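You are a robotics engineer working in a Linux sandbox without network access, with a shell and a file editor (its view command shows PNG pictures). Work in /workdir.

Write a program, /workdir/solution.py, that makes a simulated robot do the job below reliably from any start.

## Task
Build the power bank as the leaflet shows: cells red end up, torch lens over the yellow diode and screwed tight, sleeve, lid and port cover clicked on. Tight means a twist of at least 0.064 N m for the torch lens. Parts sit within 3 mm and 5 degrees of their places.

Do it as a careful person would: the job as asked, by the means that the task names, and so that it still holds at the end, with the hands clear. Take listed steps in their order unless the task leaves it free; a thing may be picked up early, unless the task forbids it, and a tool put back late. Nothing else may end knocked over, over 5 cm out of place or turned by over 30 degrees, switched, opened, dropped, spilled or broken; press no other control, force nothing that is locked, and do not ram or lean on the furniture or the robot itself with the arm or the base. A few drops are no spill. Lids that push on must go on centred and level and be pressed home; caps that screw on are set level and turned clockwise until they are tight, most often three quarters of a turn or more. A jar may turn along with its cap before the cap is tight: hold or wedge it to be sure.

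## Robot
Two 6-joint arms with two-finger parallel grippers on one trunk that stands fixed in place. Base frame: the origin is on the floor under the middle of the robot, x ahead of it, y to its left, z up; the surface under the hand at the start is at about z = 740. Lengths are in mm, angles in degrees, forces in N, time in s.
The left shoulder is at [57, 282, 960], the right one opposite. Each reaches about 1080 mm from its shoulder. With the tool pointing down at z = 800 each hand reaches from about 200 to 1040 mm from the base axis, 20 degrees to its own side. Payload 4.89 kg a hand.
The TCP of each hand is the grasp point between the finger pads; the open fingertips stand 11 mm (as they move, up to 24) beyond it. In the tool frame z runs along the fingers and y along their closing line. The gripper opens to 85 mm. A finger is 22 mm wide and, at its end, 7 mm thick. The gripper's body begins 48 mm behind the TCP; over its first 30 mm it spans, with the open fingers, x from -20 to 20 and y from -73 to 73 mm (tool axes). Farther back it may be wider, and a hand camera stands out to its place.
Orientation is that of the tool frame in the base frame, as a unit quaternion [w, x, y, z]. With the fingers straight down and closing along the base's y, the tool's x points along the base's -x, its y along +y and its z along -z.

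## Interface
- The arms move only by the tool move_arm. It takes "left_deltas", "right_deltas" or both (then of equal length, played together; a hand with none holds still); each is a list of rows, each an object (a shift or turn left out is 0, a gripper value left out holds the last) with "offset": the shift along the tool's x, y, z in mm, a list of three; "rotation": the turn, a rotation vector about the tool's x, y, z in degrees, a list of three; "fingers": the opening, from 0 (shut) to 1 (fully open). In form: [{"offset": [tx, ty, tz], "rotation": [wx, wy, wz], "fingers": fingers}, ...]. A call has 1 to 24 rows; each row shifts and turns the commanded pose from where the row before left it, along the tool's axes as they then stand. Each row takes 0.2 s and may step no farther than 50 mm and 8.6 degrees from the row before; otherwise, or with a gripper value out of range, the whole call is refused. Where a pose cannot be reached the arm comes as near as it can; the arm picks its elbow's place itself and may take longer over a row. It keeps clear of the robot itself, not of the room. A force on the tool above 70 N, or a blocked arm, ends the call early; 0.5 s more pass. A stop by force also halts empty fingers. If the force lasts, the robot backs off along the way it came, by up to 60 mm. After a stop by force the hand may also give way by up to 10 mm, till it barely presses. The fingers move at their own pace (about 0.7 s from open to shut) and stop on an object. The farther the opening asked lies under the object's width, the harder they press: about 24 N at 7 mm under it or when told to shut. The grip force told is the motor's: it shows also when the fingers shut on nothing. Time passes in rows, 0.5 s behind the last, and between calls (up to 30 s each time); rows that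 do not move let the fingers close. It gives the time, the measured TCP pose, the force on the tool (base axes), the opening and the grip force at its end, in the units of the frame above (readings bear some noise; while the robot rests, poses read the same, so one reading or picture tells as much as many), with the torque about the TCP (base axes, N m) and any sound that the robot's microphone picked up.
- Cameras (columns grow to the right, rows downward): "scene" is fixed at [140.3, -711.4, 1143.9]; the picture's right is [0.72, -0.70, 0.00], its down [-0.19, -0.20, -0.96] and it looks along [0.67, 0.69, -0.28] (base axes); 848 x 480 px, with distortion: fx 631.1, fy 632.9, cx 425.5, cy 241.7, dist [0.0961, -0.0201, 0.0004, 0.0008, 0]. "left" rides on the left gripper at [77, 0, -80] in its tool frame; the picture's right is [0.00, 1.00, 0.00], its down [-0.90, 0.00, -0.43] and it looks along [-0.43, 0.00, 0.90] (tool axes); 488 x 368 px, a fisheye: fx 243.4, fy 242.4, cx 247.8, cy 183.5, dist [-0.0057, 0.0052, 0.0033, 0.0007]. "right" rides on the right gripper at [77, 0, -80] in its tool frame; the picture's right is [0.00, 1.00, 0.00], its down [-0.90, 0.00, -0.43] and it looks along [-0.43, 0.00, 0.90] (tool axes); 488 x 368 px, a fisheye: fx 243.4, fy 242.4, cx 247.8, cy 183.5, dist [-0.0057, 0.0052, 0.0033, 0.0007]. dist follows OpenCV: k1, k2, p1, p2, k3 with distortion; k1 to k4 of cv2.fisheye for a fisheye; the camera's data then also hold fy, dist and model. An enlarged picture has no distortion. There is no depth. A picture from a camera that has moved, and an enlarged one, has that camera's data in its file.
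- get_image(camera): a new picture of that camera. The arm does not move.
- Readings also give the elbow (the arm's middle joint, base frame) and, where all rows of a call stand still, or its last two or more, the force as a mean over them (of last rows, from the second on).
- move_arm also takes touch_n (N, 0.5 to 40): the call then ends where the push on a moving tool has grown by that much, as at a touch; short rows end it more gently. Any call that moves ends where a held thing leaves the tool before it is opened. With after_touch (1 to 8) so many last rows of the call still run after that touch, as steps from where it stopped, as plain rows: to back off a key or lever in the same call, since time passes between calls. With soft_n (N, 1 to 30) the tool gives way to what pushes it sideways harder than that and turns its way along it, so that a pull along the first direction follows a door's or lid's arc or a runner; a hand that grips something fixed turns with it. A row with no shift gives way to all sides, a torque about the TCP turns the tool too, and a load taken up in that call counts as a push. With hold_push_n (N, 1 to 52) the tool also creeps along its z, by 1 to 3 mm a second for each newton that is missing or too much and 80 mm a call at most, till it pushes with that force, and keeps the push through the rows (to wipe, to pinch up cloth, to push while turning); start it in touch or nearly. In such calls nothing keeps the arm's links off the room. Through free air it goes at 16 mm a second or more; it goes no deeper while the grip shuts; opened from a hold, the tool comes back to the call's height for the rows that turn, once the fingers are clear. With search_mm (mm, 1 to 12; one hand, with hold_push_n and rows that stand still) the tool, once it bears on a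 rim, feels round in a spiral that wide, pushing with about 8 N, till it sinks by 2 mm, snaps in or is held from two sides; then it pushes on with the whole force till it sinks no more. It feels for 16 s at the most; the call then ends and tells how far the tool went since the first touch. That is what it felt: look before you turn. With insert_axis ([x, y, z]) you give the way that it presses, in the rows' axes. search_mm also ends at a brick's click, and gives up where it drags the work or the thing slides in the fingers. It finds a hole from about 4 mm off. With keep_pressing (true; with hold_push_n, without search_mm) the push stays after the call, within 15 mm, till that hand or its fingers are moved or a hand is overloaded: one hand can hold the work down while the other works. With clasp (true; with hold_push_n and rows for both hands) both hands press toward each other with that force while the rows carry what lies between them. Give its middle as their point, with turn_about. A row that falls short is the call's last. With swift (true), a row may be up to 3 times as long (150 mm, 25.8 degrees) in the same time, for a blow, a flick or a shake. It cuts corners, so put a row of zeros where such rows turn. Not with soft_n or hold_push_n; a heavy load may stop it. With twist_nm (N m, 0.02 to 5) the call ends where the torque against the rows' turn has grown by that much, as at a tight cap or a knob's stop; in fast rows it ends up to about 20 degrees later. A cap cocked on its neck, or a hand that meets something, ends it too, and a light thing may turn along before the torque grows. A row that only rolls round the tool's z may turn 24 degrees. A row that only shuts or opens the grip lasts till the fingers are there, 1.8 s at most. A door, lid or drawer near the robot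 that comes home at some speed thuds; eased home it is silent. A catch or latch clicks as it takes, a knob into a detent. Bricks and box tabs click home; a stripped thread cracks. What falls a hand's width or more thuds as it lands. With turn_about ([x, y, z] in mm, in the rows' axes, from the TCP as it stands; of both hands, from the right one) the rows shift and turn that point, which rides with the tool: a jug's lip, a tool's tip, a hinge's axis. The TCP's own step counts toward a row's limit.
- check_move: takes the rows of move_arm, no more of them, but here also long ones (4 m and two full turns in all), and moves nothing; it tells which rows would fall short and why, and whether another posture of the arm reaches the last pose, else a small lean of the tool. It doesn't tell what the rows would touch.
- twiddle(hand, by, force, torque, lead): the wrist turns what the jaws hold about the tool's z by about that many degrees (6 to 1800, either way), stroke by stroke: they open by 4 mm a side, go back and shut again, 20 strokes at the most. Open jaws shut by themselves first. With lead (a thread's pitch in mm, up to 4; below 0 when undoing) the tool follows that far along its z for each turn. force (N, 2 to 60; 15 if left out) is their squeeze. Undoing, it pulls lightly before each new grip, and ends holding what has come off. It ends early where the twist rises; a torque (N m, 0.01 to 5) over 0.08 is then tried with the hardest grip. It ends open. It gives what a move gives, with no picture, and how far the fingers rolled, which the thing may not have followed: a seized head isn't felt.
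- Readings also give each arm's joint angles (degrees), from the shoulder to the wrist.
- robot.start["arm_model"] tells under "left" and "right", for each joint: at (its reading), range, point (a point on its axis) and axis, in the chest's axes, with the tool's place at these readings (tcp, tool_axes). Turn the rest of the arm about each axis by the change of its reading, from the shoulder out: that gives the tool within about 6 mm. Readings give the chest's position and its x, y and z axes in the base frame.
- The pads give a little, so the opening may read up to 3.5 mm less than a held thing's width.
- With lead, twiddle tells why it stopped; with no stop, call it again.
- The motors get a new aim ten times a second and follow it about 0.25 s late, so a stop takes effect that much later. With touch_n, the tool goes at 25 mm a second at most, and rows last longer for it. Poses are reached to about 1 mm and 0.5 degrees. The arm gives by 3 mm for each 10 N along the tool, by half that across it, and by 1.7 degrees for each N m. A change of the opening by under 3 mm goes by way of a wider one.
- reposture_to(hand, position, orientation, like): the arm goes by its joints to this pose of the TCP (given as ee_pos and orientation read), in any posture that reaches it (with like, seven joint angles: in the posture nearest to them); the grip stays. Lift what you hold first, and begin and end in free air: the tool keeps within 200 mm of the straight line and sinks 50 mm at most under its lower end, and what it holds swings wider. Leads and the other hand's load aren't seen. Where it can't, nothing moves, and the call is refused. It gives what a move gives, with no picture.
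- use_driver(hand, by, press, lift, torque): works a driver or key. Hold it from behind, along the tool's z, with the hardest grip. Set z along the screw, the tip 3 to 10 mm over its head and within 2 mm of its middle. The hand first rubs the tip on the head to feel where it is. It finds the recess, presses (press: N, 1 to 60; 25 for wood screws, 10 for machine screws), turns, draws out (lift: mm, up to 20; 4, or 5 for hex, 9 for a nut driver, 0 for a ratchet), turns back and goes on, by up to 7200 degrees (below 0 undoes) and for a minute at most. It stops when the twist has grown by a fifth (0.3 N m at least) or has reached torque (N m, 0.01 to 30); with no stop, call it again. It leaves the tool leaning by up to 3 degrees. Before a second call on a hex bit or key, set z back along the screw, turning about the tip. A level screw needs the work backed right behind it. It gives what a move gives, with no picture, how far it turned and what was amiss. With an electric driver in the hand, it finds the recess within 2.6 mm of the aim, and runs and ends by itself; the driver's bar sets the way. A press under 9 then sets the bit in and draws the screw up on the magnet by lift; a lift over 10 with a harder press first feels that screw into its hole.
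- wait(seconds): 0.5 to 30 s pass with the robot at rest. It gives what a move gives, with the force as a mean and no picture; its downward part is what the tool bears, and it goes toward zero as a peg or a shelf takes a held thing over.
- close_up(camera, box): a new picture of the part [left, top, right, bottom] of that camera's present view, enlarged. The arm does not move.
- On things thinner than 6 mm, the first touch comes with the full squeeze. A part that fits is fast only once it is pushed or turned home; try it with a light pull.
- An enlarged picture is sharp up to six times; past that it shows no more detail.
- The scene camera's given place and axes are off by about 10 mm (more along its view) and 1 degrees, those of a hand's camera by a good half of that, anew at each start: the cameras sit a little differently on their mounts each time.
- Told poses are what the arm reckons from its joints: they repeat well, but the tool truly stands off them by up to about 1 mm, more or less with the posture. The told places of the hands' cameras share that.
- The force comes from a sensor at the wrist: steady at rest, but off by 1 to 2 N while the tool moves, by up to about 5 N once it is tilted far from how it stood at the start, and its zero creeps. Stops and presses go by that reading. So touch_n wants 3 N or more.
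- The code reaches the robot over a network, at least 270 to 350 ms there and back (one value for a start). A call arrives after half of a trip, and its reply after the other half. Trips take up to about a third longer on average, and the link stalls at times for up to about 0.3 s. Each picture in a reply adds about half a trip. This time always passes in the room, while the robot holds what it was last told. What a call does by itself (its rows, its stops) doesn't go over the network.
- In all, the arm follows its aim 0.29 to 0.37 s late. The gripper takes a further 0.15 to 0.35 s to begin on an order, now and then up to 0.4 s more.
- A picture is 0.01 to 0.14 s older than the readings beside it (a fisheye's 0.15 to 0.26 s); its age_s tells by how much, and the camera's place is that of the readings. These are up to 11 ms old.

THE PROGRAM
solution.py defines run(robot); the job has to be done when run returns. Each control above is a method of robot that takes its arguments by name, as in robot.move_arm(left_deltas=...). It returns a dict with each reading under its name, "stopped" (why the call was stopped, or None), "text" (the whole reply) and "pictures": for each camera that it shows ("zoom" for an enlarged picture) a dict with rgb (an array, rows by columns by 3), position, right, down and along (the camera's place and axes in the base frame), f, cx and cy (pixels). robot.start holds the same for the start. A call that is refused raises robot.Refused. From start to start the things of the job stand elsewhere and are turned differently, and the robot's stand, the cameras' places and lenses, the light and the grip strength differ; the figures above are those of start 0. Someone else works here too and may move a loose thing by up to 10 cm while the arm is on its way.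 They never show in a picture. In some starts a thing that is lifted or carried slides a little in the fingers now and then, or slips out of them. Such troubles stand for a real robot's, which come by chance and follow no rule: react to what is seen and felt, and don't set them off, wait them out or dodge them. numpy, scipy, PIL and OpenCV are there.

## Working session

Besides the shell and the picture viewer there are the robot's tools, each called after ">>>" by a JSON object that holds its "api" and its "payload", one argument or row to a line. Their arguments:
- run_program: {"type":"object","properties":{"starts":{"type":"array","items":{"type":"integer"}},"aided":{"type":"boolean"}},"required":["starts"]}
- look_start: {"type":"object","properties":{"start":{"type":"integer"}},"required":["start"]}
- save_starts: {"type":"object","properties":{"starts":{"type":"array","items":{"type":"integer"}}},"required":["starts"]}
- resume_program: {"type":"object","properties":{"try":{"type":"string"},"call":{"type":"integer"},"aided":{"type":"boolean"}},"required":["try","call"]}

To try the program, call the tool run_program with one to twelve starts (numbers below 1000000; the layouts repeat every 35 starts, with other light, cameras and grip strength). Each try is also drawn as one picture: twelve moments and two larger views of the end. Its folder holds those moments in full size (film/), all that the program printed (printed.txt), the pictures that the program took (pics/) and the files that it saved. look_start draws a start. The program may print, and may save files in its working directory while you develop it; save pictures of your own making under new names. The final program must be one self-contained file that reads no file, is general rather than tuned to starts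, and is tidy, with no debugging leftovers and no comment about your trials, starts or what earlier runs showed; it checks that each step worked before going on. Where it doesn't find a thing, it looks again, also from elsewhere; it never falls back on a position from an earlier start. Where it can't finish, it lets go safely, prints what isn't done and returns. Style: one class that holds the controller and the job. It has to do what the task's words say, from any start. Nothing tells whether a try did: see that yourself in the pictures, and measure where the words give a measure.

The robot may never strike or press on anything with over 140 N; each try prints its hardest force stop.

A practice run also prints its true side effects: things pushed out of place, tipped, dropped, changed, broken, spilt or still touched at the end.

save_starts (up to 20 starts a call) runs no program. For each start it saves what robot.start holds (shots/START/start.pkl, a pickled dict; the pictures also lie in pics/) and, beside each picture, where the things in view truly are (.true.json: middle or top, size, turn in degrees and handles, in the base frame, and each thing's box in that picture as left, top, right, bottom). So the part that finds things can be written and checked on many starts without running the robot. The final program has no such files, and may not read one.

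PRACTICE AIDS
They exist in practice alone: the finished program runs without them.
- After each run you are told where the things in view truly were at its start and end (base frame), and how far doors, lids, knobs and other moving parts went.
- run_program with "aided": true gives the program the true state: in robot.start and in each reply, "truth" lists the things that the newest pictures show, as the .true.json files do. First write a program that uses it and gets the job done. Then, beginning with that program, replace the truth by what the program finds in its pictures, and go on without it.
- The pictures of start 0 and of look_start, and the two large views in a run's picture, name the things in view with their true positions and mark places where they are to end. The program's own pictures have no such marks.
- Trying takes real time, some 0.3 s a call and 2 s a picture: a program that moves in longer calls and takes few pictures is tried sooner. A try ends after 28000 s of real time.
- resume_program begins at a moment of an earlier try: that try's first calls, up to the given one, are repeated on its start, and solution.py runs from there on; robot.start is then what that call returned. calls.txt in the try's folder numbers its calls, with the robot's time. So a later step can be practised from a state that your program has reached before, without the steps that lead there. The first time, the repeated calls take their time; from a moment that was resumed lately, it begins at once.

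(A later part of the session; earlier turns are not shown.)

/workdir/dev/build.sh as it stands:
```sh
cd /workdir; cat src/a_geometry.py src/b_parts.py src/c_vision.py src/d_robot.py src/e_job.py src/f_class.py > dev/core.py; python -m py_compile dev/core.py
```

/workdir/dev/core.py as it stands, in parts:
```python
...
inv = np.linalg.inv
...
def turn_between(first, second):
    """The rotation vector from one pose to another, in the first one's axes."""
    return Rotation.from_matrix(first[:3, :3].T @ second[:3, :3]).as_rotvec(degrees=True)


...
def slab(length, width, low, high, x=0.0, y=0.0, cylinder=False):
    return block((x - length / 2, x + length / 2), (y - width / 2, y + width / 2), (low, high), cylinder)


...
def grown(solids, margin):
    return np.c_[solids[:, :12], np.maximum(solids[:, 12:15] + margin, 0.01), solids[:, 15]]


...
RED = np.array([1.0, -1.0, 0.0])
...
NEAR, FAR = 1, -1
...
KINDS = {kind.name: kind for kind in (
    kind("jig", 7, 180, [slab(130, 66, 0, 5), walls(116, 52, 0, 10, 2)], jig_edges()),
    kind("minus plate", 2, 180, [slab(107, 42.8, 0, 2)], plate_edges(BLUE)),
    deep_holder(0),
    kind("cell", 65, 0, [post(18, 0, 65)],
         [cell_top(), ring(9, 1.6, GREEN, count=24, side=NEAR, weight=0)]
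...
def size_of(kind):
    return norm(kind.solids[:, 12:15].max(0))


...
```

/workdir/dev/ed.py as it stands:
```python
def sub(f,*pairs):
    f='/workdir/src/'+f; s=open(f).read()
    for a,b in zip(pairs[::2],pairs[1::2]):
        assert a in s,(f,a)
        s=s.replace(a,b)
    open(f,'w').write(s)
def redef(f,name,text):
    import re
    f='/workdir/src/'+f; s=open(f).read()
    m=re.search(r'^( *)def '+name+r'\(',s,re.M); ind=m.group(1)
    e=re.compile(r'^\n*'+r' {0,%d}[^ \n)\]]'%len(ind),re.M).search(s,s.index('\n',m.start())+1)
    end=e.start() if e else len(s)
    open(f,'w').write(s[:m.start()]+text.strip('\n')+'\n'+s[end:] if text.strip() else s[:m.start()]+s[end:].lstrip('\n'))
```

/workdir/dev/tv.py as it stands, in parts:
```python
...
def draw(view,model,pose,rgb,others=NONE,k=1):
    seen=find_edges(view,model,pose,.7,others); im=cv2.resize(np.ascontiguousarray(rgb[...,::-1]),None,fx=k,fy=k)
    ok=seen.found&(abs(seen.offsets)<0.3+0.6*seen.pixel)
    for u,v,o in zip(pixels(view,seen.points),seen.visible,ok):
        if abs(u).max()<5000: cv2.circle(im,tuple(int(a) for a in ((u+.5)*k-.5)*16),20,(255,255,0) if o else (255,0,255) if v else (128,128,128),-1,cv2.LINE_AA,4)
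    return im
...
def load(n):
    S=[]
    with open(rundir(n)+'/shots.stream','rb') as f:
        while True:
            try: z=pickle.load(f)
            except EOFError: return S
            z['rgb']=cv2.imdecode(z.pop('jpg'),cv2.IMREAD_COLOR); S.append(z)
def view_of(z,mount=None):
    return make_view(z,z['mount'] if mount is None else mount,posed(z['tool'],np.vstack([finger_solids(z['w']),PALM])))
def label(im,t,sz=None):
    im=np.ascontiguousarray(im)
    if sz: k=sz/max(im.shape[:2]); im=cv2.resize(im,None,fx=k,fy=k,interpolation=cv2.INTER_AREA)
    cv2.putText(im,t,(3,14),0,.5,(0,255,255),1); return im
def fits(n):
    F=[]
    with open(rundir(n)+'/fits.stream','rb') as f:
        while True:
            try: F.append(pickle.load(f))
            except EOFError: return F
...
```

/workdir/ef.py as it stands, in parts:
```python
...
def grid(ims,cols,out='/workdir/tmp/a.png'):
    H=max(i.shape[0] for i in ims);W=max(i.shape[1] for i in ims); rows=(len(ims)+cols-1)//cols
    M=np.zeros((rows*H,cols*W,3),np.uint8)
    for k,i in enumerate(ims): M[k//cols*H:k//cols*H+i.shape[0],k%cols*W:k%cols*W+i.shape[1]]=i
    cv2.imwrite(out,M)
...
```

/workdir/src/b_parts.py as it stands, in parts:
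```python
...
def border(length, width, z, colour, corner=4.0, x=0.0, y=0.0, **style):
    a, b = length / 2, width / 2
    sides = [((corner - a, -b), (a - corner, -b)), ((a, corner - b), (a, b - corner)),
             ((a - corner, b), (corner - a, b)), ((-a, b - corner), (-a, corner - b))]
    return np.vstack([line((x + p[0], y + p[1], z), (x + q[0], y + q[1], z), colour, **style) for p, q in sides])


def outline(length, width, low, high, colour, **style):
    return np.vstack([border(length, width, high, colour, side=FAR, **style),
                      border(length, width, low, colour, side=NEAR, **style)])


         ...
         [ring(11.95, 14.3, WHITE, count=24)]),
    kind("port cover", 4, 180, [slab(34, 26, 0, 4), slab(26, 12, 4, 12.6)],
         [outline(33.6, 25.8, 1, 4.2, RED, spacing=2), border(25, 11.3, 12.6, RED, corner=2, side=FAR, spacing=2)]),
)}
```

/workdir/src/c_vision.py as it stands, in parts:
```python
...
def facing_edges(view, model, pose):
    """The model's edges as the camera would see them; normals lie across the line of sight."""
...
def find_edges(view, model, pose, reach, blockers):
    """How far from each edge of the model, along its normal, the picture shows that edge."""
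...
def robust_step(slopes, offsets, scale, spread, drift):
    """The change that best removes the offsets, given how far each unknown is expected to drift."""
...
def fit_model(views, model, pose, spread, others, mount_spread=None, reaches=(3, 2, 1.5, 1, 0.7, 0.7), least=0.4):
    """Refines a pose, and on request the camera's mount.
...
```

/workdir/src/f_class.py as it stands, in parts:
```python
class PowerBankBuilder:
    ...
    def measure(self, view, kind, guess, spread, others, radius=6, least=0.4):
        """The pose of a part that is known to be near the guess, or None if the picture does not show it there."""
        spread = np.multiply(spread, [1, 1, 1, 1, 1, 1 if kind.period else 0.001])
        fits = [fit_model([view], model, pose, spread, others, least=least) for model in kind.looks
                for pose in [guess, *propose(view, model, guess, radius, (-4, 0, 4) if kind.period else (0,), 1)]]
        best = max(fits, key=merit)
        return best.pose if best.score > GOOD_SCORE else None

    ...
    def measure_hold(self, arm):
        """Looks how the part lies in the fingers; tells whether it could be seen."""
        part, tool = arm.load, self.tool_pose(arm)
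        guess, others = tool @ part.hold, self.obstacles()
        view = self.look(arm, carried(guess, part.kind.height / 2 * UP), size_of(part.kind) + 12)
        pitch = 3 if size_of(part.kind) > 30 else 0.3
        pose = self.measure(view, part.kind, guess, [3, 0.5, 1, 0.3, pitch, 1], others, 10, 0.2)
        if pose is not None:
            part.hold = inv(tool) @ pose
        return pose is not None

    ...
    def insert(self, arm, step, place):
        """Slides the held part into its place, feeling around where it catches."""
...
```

```bash
cd /workdir; cat > tmp/t8.py <<'EOF'
import sys; sys.path.insert(0,'/workdir/dev')
from tv import *
S=load(27); ims=[]
for op,n,name,guess,sp,others,a,r in fits(27):
    if name=='port cover' and op=='measure' and n in (35,36,43,48):
        v=view_of(S[n]); k=KINDS[name]
        f=fit_model([v],k.looks[0],guess,[3,.5,1,.3,.3,1],others,least=.2); print(n,op,f.score,f.visible,(inv(guess)@f.pose)[:3,3],turn_between(guess,f.pose))
        ims.append(label(draw(v,k.looks[0],guess,S[n]['rgb'],others),f'{n} guess',480))
        ims.append(label(draw(v,k.looks[0],f.pose,S[n]['rgb'],others),f'{n} fit',480))
grid(ims,4)
EOF
python tmp/t8.py
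```

```text
35 measure 0.75 0.4827586206896552 [-1.29 -0.45 -0.41] [ 0.19 -0.1  -0.69]
36 measure 0.6538461538461539 0.4482758620689655 [ 1.11 -0.09 -1.67] [0.04 0.12 0.24]
43 measure 0.9230769230769231 0.4482758620689655 [ 1.97 -0.08 -3.67] [0.01 0.19 0.59]
48 measure 0.75 0.41379310344827586 [ 3.63 -0.01 -4.74] [ 0.06  0.22 -0.54]
```

View /workdir/tmp/a.png

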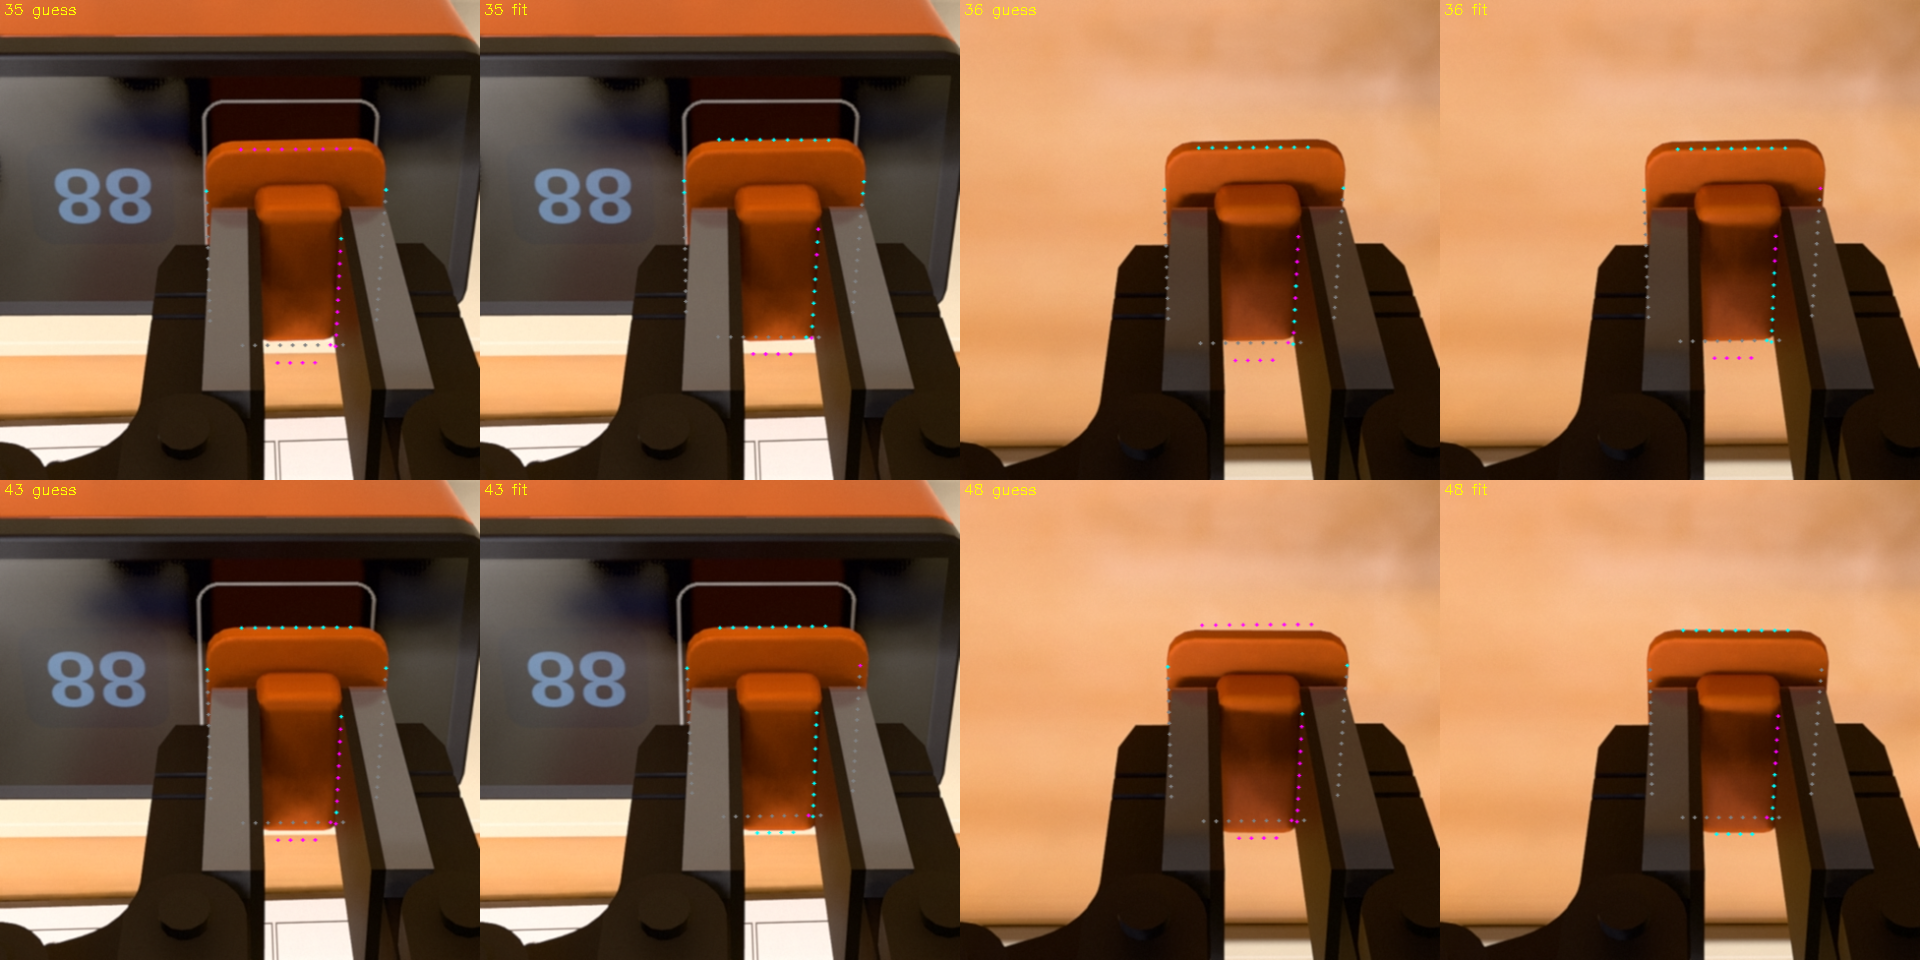

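```bash
cd /workdir; cat > tmp/t8.py <<'EOF'
import sys; sys.path.insert(0,'/workdir/dev')
from tv import *
S=load(27); ims=[]; k=KINDS['port cover']
plate=Record(edges=outline(33.6, 25.8, 1, 4.2, RED, spacing=2),solids=k.looks[0].solids,height=4,play=.3)
D=[]
for op,n,name,guess,sp,others,a,r in fits(27):
    if name=='port cover':
        v=view_of(S[n])
        if op=='measure' and 'insert' not in S[n]['who']: continue
        f=fit_model([v],plate,guess if op=='measure' else r[0],[3,1,.01,.01,.01,1],others,least=.2); D.append((v,f.pose,others,n))
        print(n,op,round(f.score,2),(inv(guess)@f.pose)[:3,3])
def mk(x): return Record(edges=border(x[0],x[1],x[2],RED,corner=1,side=FAR,spacing=1.5,radius=x[3]),solids=grown(k.solids,-2),play=.3)
x=np.array([20,7,10,2.])
for it in range(6):
    J=[];R=[];N=[]
    for v,pose,others,n in D:
        s=find_edges(v,mk(x),pose,2 if it<2 else 1,others); cols=[]
        for j in range(4):
            y=x.copy(); y[j]+=1e-3; s2=facing_edges(v,mk(y),pose); cols.append((((s2.points-s.points)*s.normals).sum(1)/1e-3)[s.found])
        J.append(np.array(cols).T); R.append(s.offsets[s.found]); N.append((n,s.found.sum(),s.visible.sum(),np.round(np.median(s.offsets[s.found]),2)))
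    J=np.vstack(J);R=np.concatenate(R); x+=robust_step(J,R,.3,np.array([3,3,3,.3]),np.zeros(4)); print(x,np.median(abs(R)),len(R))
print(N)
for v,pose,others,n in D[:8]: ims.append(label(draw(v,mk(x),pose,S[n]['rgb'],others),f'{n}',480))
grid(ims,4)
EOF
python tmp/t8.py
```

```text
34 detect 1.0 [-0.71  0.49  0.04]
35 measure 1.0 [-1.55 -0.06 -0.  ]
38 detect 1.0 [-0.41 -0.4   0.02]
39 measure 0.92 [ 0.64 -0.06  0.  ]
42 detect 1.0 [0.44 0.83 0.02]
43 measure 0.92 [-0.05  0.04  0.  ]
46 detect 1.0 [-0.48  0.46  0.02]
47 measure 0.92 [ 0.81 -0.14  0.  ]
50 detect 1.0 [-2.3  -7.21 -0.  ]
51 measure 0.92 [0.68 0.06 0.  ]
54 detect 1.0 [-0.36  0.18  0.01]
55 measure 0.92 [ 0.12 -0.02  0.  ]
58 detect 1.0 [-0.07  0.17  0.01]
59 measure 0.92 [0.23 0.07 0.  ]
62 detect 1.0 [-0.47 -0.64  0.02]
63 measure 0.92 [0.29 0.07 0.  ]
[25.9   7.73  6.87  2.11] 0.36038514371189684 249
[26.27  7.81  6.7   2.12] 0.13606069591863734 320
[26.45  7.69  6.51  2.15] 0.10744213443277909 314
[26.4   7.61  6.49  2.19] 0.12687604056815505 317
[26.36  7.56  6.47  2.22] 0.12910409852314403 315
[26.3   7.5   6.45  2.25] 0.12907193620193175 316
[(34, np.int64(18), np.int64(20), np.float64(0.04)), (35, np.int64(20), np.int64(20), np.float64(-0.29)), (38, np.int64(18), np.int64(20), np.float64(0.11)), (39, np.int64(20), np.int64(20), np.float64(-0.08)), (42, np.int64(18), np.int64(20), np.float64(0.13)), (43, np.int64(20), np.int64(20), np.float64(-0.12)), (46, np.int64(18), np.int64(20), np.float64(0.12)), (47, np.int64(19), np.int64(20), np.float64(0.05)), (50, np.int64(34), np.int64(36), np.float64(-0.04)), (51, np.int64(19), np.int64(20), np.float64(-0.09)), (54, np.int64(18), np.int64(20), np.float64(0.11)), (55, np.int64(19), np.int64(20), np.float64(-0.2)), (58, np.int64(18), np.int64(20), np.float64(0.11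)), (59, np.int64(20), np.int64(20), np.float64(-0.13)), (62, np.int64(18), np.int64(20), np.float64(0.13)), (63, np.int64(19), np.int64(20), np.float64(-0.11))]
```

View /workdir/tmp/a.png

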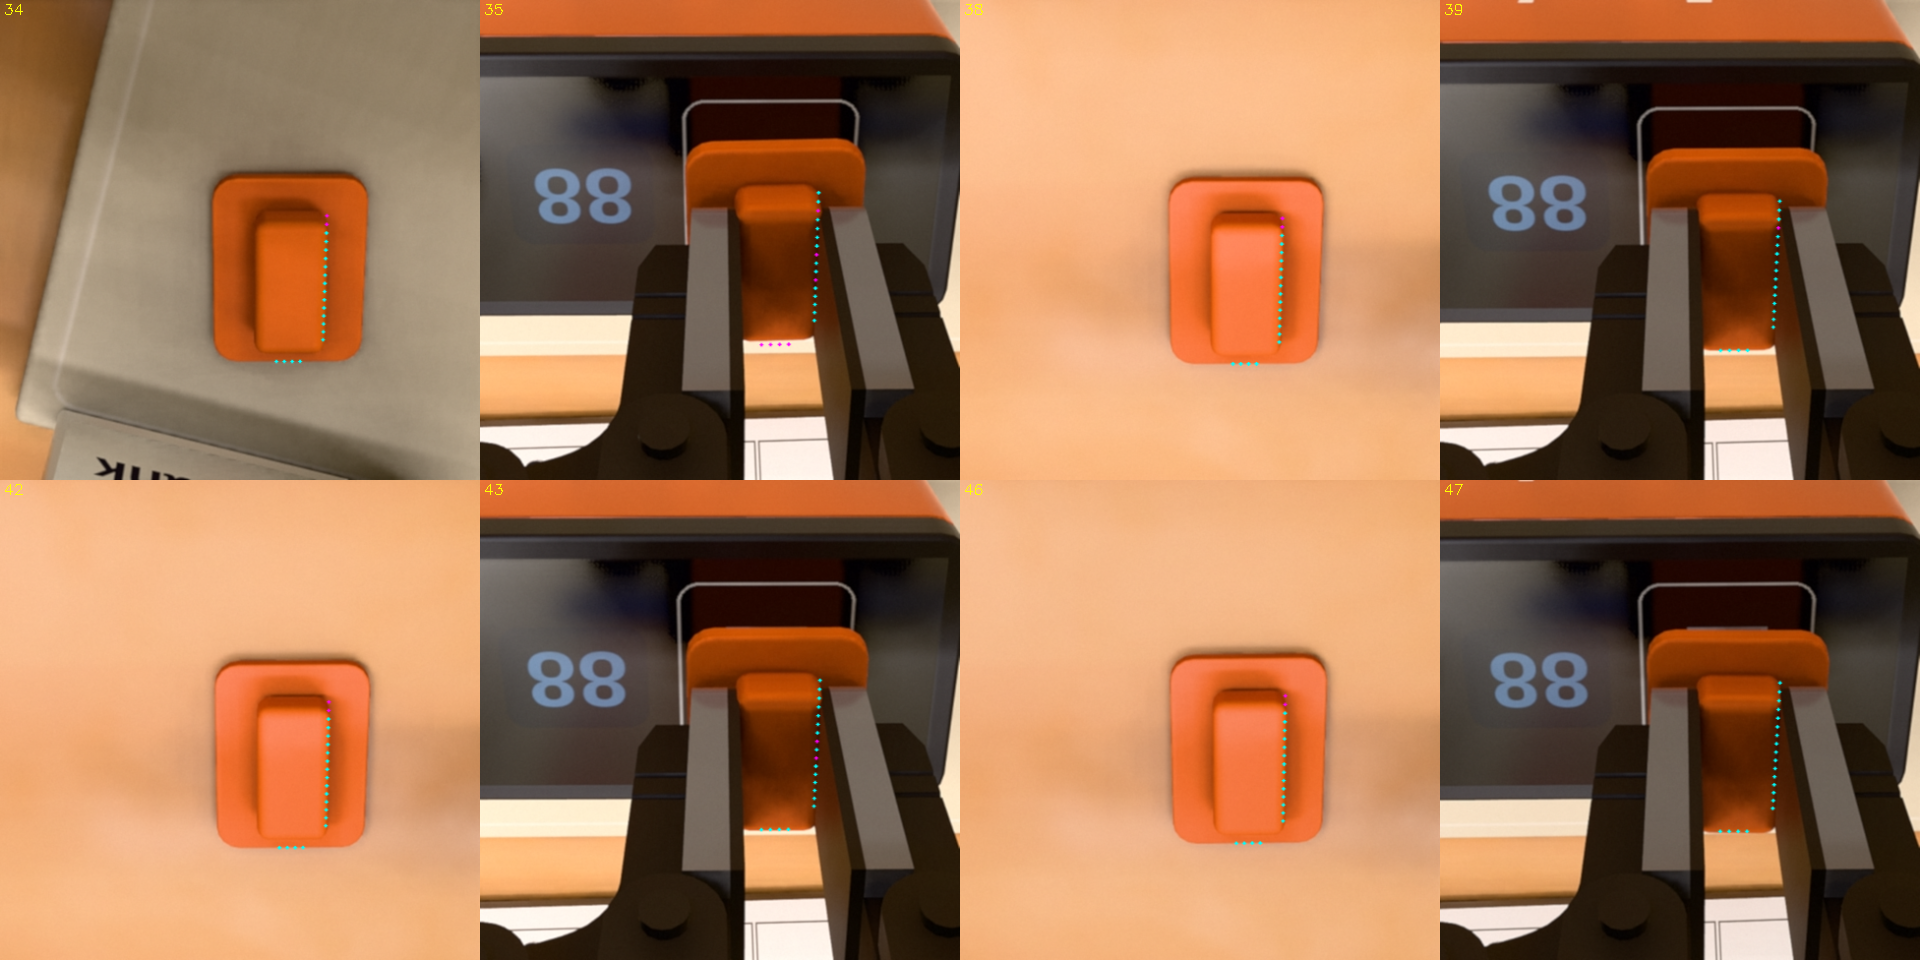

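```bash
cd /workdir; cat > tmp/e1.py <<'EOF'
import sys; sys.path.insert(0,'/workdir/dev')
from ed import *
sub('b_parts.py','''slab(26, 12, 4, 12.6)],
         [outline(33.6, 25.8, 1, 4.2, RED, spacing=2), border(25, 11.3, 12.6, RED, corner=2, side=FAR, spacing=2)]),''',
'''slab(24, 12, 4, 14)], [outline(33.6, 25.8, 1, 4.2, RED, spacing=2)]),''')
sub('f_class.py','''        pitch = 3 if size_of(part.kind) > 30 else 0.3
        pose = self.measure(view, part.kind, guess, [3, 0.5, 1, 0.3, pitch, 1], others, 10, 0.2)
''','''        spread = [3, 0.5, 1, 0.5, 3, 1] if size_of(part.kind) > 30 else [3, 0.5, 0.3, 0.3, 0.3, 1]
        pose = self.measure(view, part.kind, guess, spread, others, 10, 0.2)
''')
EOF
python tmp/e1.py && sh dev/build.sh; python -c "
import sys; sys.path.insert(0,'dev')
from core import *
for k in KINDS.values(): print(k.name,size_of(k))"
```

```text
jig 73.06846104852626
minus plate 57.62994013531508
deep holder 61.47357155721473
cell 34.90343822605446
cell pack 64.5
shallow holder 59.89209046276478
plus plate 57.62994013531508
circuit board 52.22166695922297
sleeve 73.54590403278758
lid 63.94528911499267
torch lens 19.013153341831543
port cover 21.97726097583591
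```

>>> {"api": "run_program", "payload": {
  "starts": [1,10,7,22],
  "aided": true
}}

```text
start 1: the program ran to its end; ended at 795 s after 327 calls; force stops 0; side effects: none; picture: runs/028_start1/film.png
truly, at the start (base frame, mm): minus plate middle [760.0, -200.0, 757.0], turned -90.0 degrees; deep cell holder middle [760.0, -340.0, 763.0], turned -90.0 degrees; battery cell middle [745.0, 255.0, 780.0], turned -90.0 degrees; battery cell middle [745.0, 213.0, 780.0], turned -43.0 degrees; battery cell middle [745.0, 171.0, 780.0], turned 4.0 degrees; battery cell middle [745.0, 129.0, 780.0], turned 51.0 degrees; battery cell middle [745.0, 87.0, 780.0], turned 98.0 degrees; battery cell middle [805.0, 255.0, 780.0], turned 145.0 degrees; battery cell middle [805.0, 213.0, 780.0], turned -168.0 degrees; battery cell middle [805.0, 171.0, 780.0], turned -121.0 degrees; battery cell middle [805.0, 129.0, 780.0], turned -74.0 degrees; battery cell middle [805.0, 87.0, 780.0], turned -27.0 degrees; shallow cell holder middle [652.0, 51.0, 754.0], turned -174.0 degrees; plus plate middle [842.0, -340.0, 757.0], turned -90.0 degrees; circuit board middle [925.0, -200.0, 760.0], turned -90.0 degrees; case sleeve middle [915.0, 240.0, 785.0], turned -90.0 degrees
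truly, at the end (base frame, mm): minus plate middle [866.0, -45.0, 753.0], turned -90.0 degrees; deep cell holder middle [865.0, -45.0, 769.0], turned -90.0 degrees; battery cell middle [854.0, -88.0, 786.0], turned -120.0 degrees; battery cell middle [855.0, -46.0, 786.0], turned -27.0 degrees; battery cell middle [855.0, -3.0, 786.0], turned -21.0 degrees; battery cell middle [876.0, -67.0, 786.0], turned 30.0 degrees; battery cell middle [854.0, -67.0, 786.0], turned 118.0 degrees; battery cell middle [855.0, -24.0, 786.0], turned -154.0 degrees; battery cell middle [876.0, -88.0, 786.0], turned -156.0 degrees; battery cell middle [876.0, -45.0, 786.0], turned -111.0 degrees; battery cell middle [876.0, -3.0, 786.0], turned -46.0 degrees; shallow cell holder middle [865.0, -45.0, 819.0], turned -90.0 degrees; plus plate middle [866.0, -45.0, 822.0], turned -90.0 degrees; circuit board middle [865.0, -45.0, 826.0], turned -90.0 degrees; case sleeve middle [978.0, 248.0, 774.0], turned -91.0 degrees; top lid middle [915.0, 100.0, 758.0], turned -90.0 degrees
Trying again: the sleeve left the fingers.
Stopped: the sleeve was not found. Not done: sleeve, lid, torch lens, port cover.
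calls 327 pics 115 real s 631 cpu 64

start 10: the program ran to its end; ended at 629 s after 251 calls; force stops 0; side effects: none; picture: runs/028_start10/film.png
truly, at the start (base frame, mm): minus plate middle [810.0, -300.0, 757.0], turned -90.0 degrees; deep cell holder middle [787.0, -432.0, 763.0], turned 159.0 degrees; battery cell middle [795.0, 155.0, 780.0], turned -90.0 degrees; battery cell middle [795.0, 113.0, 780.0], turned -43.0 degrees; battery cell middle [795.0, 71.0, 780.0], turned 4.0 degrees; battery cell middle [795.0, 29.0, 780.0], turned 51.0 degrees; battery cell middle [795.0, -13.0, 780.0], turned 98.0 degrees; battery cell middle [855.0, 155.0, 780.0], turned 145.0 degrees; battery cell middle [855.0, 113.0, 780.0], turned -168.0 degrees; battery cell middle [855.0, 71.0, 780.0], turned -121.0 degrees; battery cell middle [855.0, 29.0, 780.0], turned -74.0 degrees; battery cell middle [855.0, -13.0, 780.0], turned -27.0 degrees; shallow cell holder middle [701.0, -84.0, 750.0], turned -83.0 degrees; plus plate middle [892.0, -440.0, 757.0], turned -90.0 degrees; circuit board middle [975.0, -300.0, 760.0], turned -90.0 degrees; case sleeve middle [965.0, 140.0, 785.0], turned -90.0 degrees
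truly, at the end (base frame, mm): minus plate middle [915.0, -144.0, 753.0], turned -90.0 degrees; deep cell holder middle [915.0, -145.0, 769.0], turned -90.0 degrees; battery cell middle [904.0, -188.0, 786.0], turned -112.0 degrees; battery cell middle [904.0, -144.0, 786.0], turned -71.0 degrees; battery cell middle [904.0, -102.0, 786.0], turned -23.0 degrees; battery cell middle [925.0, -166.0, 786.0], turned 30.0 degrees; battery cell middle [926.0, -123.0, 786.0], turned 76.0 degrees; battery cell middle [904.0, -166.0, 786.0], turned 133.0 degrees; battery cell middle [904.0, -123.0, 786.0], turned 162.0 degrees; battery cell middle [925.0, -188.0, 786.0], turned -158.0 degrees; battery cell middle [925.0, -145.0, 786.0], turned -113.0 degrees; battery cell middle [925.0, -101.0, 786.0], turned -61.0 degrees; shallow cell holder middle [915.0, -145.0, 819.0], turned -90.0 degrees; plus plate middle [914.0, -145.0, 822.0], turned -90.0 degrees; circuit board middle [915.0, -145.0, 826.0], turned -90.0 degrees; case sleeve middle [915.0, -145.0, 795.0], turned -90.0 degrees
Stopped: the lid cannot be gripped where it lies. Not done: lid, torch lens, port cover.
calls 251 pics 76 real s 530 cpu 55

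start 7: the program ran to its end; ended at 823 s after 297 calls; force stops 0; side effects: none; picture: runs/028_start7/film.png
truly, at the start (base frame, mm): minus plate middle [760.0, -100.0, 757.0], turned -90.0 degrees; deep cell holder middle [698.0, -246.0, 762.0], turned -109.0 degrees; battery cell middle [750.0, 383.0, 780.0], turned -8.0 degrees; battery cell middle [745.0, 313.0, 780.0], turned -43.0 degrees; battery cell middle [745.0, 271.0, 780.0], turned 4.0 degrees; battery cell middle [745.0, 229.0, 780.0], turned 51.0 degrees; battery cell middle [745.0, 187.0, 780.0], turned 98.0 degrees; battery cell middle [805.0, 355.0, 780.0], turned 145.0 degrees; battery cell middle [805.0, 313.0, 780.0], turned -168.0 degrees; battery cell middle [805.0, 271.0, 780.0], turned -121.0 degrees; battery cell middle [805.0, 229.0, 780.0], turned -74.0 degrees; battery cell middle [805.0, 187.0, 780.0], turned -27.0 degrees; shallow cell holder middle [842.0, -100.0, 758.0], turned -90.0 degrees; plus plate middle [842.0, -240.0, 757.0], turned -90.0 degrees; circuit board middle [925.0, -100.0, 760.0], turned -90.0 degrees; case sleeve middle [915.0, 340.0, 785.0], turned -90.0 degrees
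truly, at the end (base frame, mm): minus plate middle [865.0, 55.0, 753.0], turned -90.0 degrees; deep cell holder middle [865.0, 56.0, 769.0], turned -91.0 degrees; battery cell middle [854.0, 13.0, 786.0], turned -39.0 degrees; battery cell middle [854.0, 55.0, 786.0], turned -56.0 degrees; battery cell middle [855.0, 98.0, 786.0], turned 40.0 degrees; battery cell middle [875.0, 34.0, 786.0], turned 34.0 degrees; battery cell middle [876.0, 77.0, 786.0], turned 84.0 degrees; battery cell middle [854.0, 34.0, 786.0], turned 133.0 degrees; battery cell middle [855.0, 77.0, 786.0], turned 128.0 degrees; battery cell middle [875.0, 13.0, 786.0], turned -113.0 degrees; shallow cell holder middle [865.0, 56.0, 819.0], turned -91.0 degrees; plus plate middle [865.0, 56.0, 822.0], turned -91.0 degrees; circuit board middle [865.0, 56.0, 826.0], turned -91.0 degrees; case sleeve middle [865.0, 55.0, 795.0], turned -91.0 degrees; top lid middle [865.0, 55.0, 836.0], turned -91.0 degrees; torch lens middle [864.0, 17.0, 847.0], turned -82.0 degrees
Stopped: the port cover cannot be gripped where it lies. Not done: port cover.
calls 297 pics 85 real s 738 cpu 55

start 22: the program ran to its end; ended at 250 s after 89 calls; force stops 0; side effects: none; picture: runs/028_start22/film.png
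truly, at the start (base frame, mm): minus plate middle [760.0, -150.0, 757.0], turned -90.0 degrees; deep cell holder middle [1023.0, -288.0, 759.0], turned 119.0 degrees; battery cell middle [745.0, 305.0, 780.0], turned -90.0 degrees; battery cell middle [745.0, 263.0, 780.0], turned -43.0 degrees; battery cell middle [745.0, 221.0, 780.0], turned 4.0 degrees; battery cell middle [745.0, 179.0, 780.0], turned 51.0 degrees; battery cell middle [745.0, 137.0, 780.0], turned 98.0 degrees; battery cell middle [805.0, 305.0, 780.0], turned 145.0 degrees; battery cell middle [805.0, 263.0, 780.0], turned -168.0 degrees; battery cell middle [805.0, 221.0, 780.0], turned -121.0 degrees; battery cell middle [805.0, 179.0, 780.0], turned -74.0 degrees; battery cell middle [838.0, 117.0, 780.0], turned -141.0 degrees; shallow cell holder middle [744.0, 44.0, 758.0], turned -35.0 degrees; plus plate middle [842.0, -290.0, 757.0], turned -90.0 degrees; circuit board middle [925.0, -150.0, 760.0], turned -90.0 degrees; case sleeve middle [915.0, 290.0, 785.0], turned -90.0 degrees
truly, at the end (base frame, mm): minus plate middle [865.0, 6.0, 753.0], turned -90.0 degrees; deep cell holder middle [1023.0, -288.0, 759.0], turned 119.0 degrees; battery cell middle [745.0, 305.0, 780.0], turned -90.0 degrees; battery cell middle [745.0, 263.0, 780.0], turned -43.0 degrees; battery cell middle [745.0, 221.0, 780.0], turned 4.0 degrees; battery cell middle [745.0, 179.0, 780.0], turned 51.0 degrees; battery cell middle [745.0, 137.0, 780.0], turned 98.0 degrees; battery cell middle [805.0, 305.0, 780.0], turned 145.0 degrees; battery cell middle [805.0, 263.0, 780.0], turned -168.0 degrees; battery cell middle [805.0, 221.0, 780.0], turned -121.0 degrees; battery cell middle [805.0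, 179.0, 780.0], turned -74.0 degrees; battery cell middle [838.0, 117.0, 780.0], turned -141.0 degrees; shallow cell holder middle [744.0, 44.0, 758.0], turned -35.0 degrees; plus plate middle [842.0, -290.0, 757.0], turned -90.0 degrees; circuit board middle [925.0, -150.0, 760.0], turned -90.0 degrees; case sleeve middle [915.0, 290.0, 785.0], turned -90.0 degrees
Stopped: the deep holder cannot be gripped where it lies. Not done: deep holder, cell, cell, cell, cell, cell, cell, cell, cell, cell, cell, shallow holder, plus plate, circuit board, sleeve, lid, torch lens, port cover.
calls 89 pics 37 real s 231 cpu 59
```

```bash
cd /workdir; ls runs | tail -5; for r in runs/028_*; do echo == $r; grep -n "TROUBLE\|plan .*None\|STEP" $r/log.txt | cut -c1-150 | tail -12; done
```

```text
027_start0
028_start1
028_start10
028_start22
028_start7
== runs/028_start1
194:    ===== STEP 5 cell at call 113 real 260
214:    ===== STEP 6 cell at call 124 real 278
234:    ===== STEP 7 cell at call 135 real 296
254:    ===== STEP 8 cell at call 146 real 314
277:    ===== STEP 9 cell at call 160 real 339
297:    ===== STEP 10 cell at call 171 real 357
317:    ===== STEP 11 cell at call 182 real 374
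337:    ===== STEP 12 shallow holder at call 193 real 393
360:    ===== STEP 13 plus plate at call 207 real 423
380:    ===== STEP 14 circuit board at call 218 real 445
400:    ===== STEP 15 sleeve at call 229 real 468
414:    TROUBLE the sleeve left the fingers
== runs/028_start10
252:    ===== STEP 8 cell at call 144 real 308
272:    ===== STEP 9 cell at call 155 real 326
292:    ===== STEP 10 cell at call 166 real 344
312:    ===== STEP 11 cell at call 177 real 363
332:    ===== STEP 12 shallow holder at call 188 real 380
354:    ===== STEP 13 plus plate at call 201 real 403
374:    ===== STEP 14 circuit board at call 212 real 424
394:    ===== STEP 15 sleeve at call 223 real 447
396:    plan sleeve [964.73 140.95 747.8 ] yaw 90.1 tilt 0.0 0.1s None
437:    ===== STEP 16 lid at call 249 real 518
439:    plan lid [964.46   1.35 748.33] yaw -89.8 tilt 0.0 0.2s None
440:    plan lid [964.46   1.35 748.33] yaw -89.8 tilt 0.0 5.1s None
== runs/028_start22
50:    ===== STEP 0 minus plate at call 33 real 47
132:    ===== STEP 1 deep holder at call 87 real 220
134:    plan deep holder [1022.54 -288.98  744.67] yaw 118.9 tilt 6.1 0.6s None
135:    plan deep holder [1022.54 -288.98  744.67] yaw 118.9 tilt 6.1 4.9s None
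== runs/028_start7
291:    ===== STEP 10 cell at call 165 real 351
311:    ===== STEP 11 cell at call 176 real 370
331:    ===== STEP 12 shallow holder at call 187 real 388
353:    ===== STEP 13 plus plate at call 200 real 413
377:    ===== STEP 14 circuit board at call 215 real 443
397:    ===== STEP 15 sleeve at call 226 real 465
425:    ===== STEP 16 lid at call 245 real 504
454:    ===== STEP 17 torch lens at call 265 real 553
456:    plan torch lens [ 924.14 -199.18  747.99] yaw -0.0 tilt 0.0 0.0s None
501:    ===== STEP 18 port cover at call 295 real 733
503:    plan port cover [ 950.32 -285.38  744.81] yaw 102.4 tilt 0.0 0.0s None
504:    plan port cover [ 950.32 -285.38  744.81] yaw 102.4 tilt 0.0 0.8s None
```

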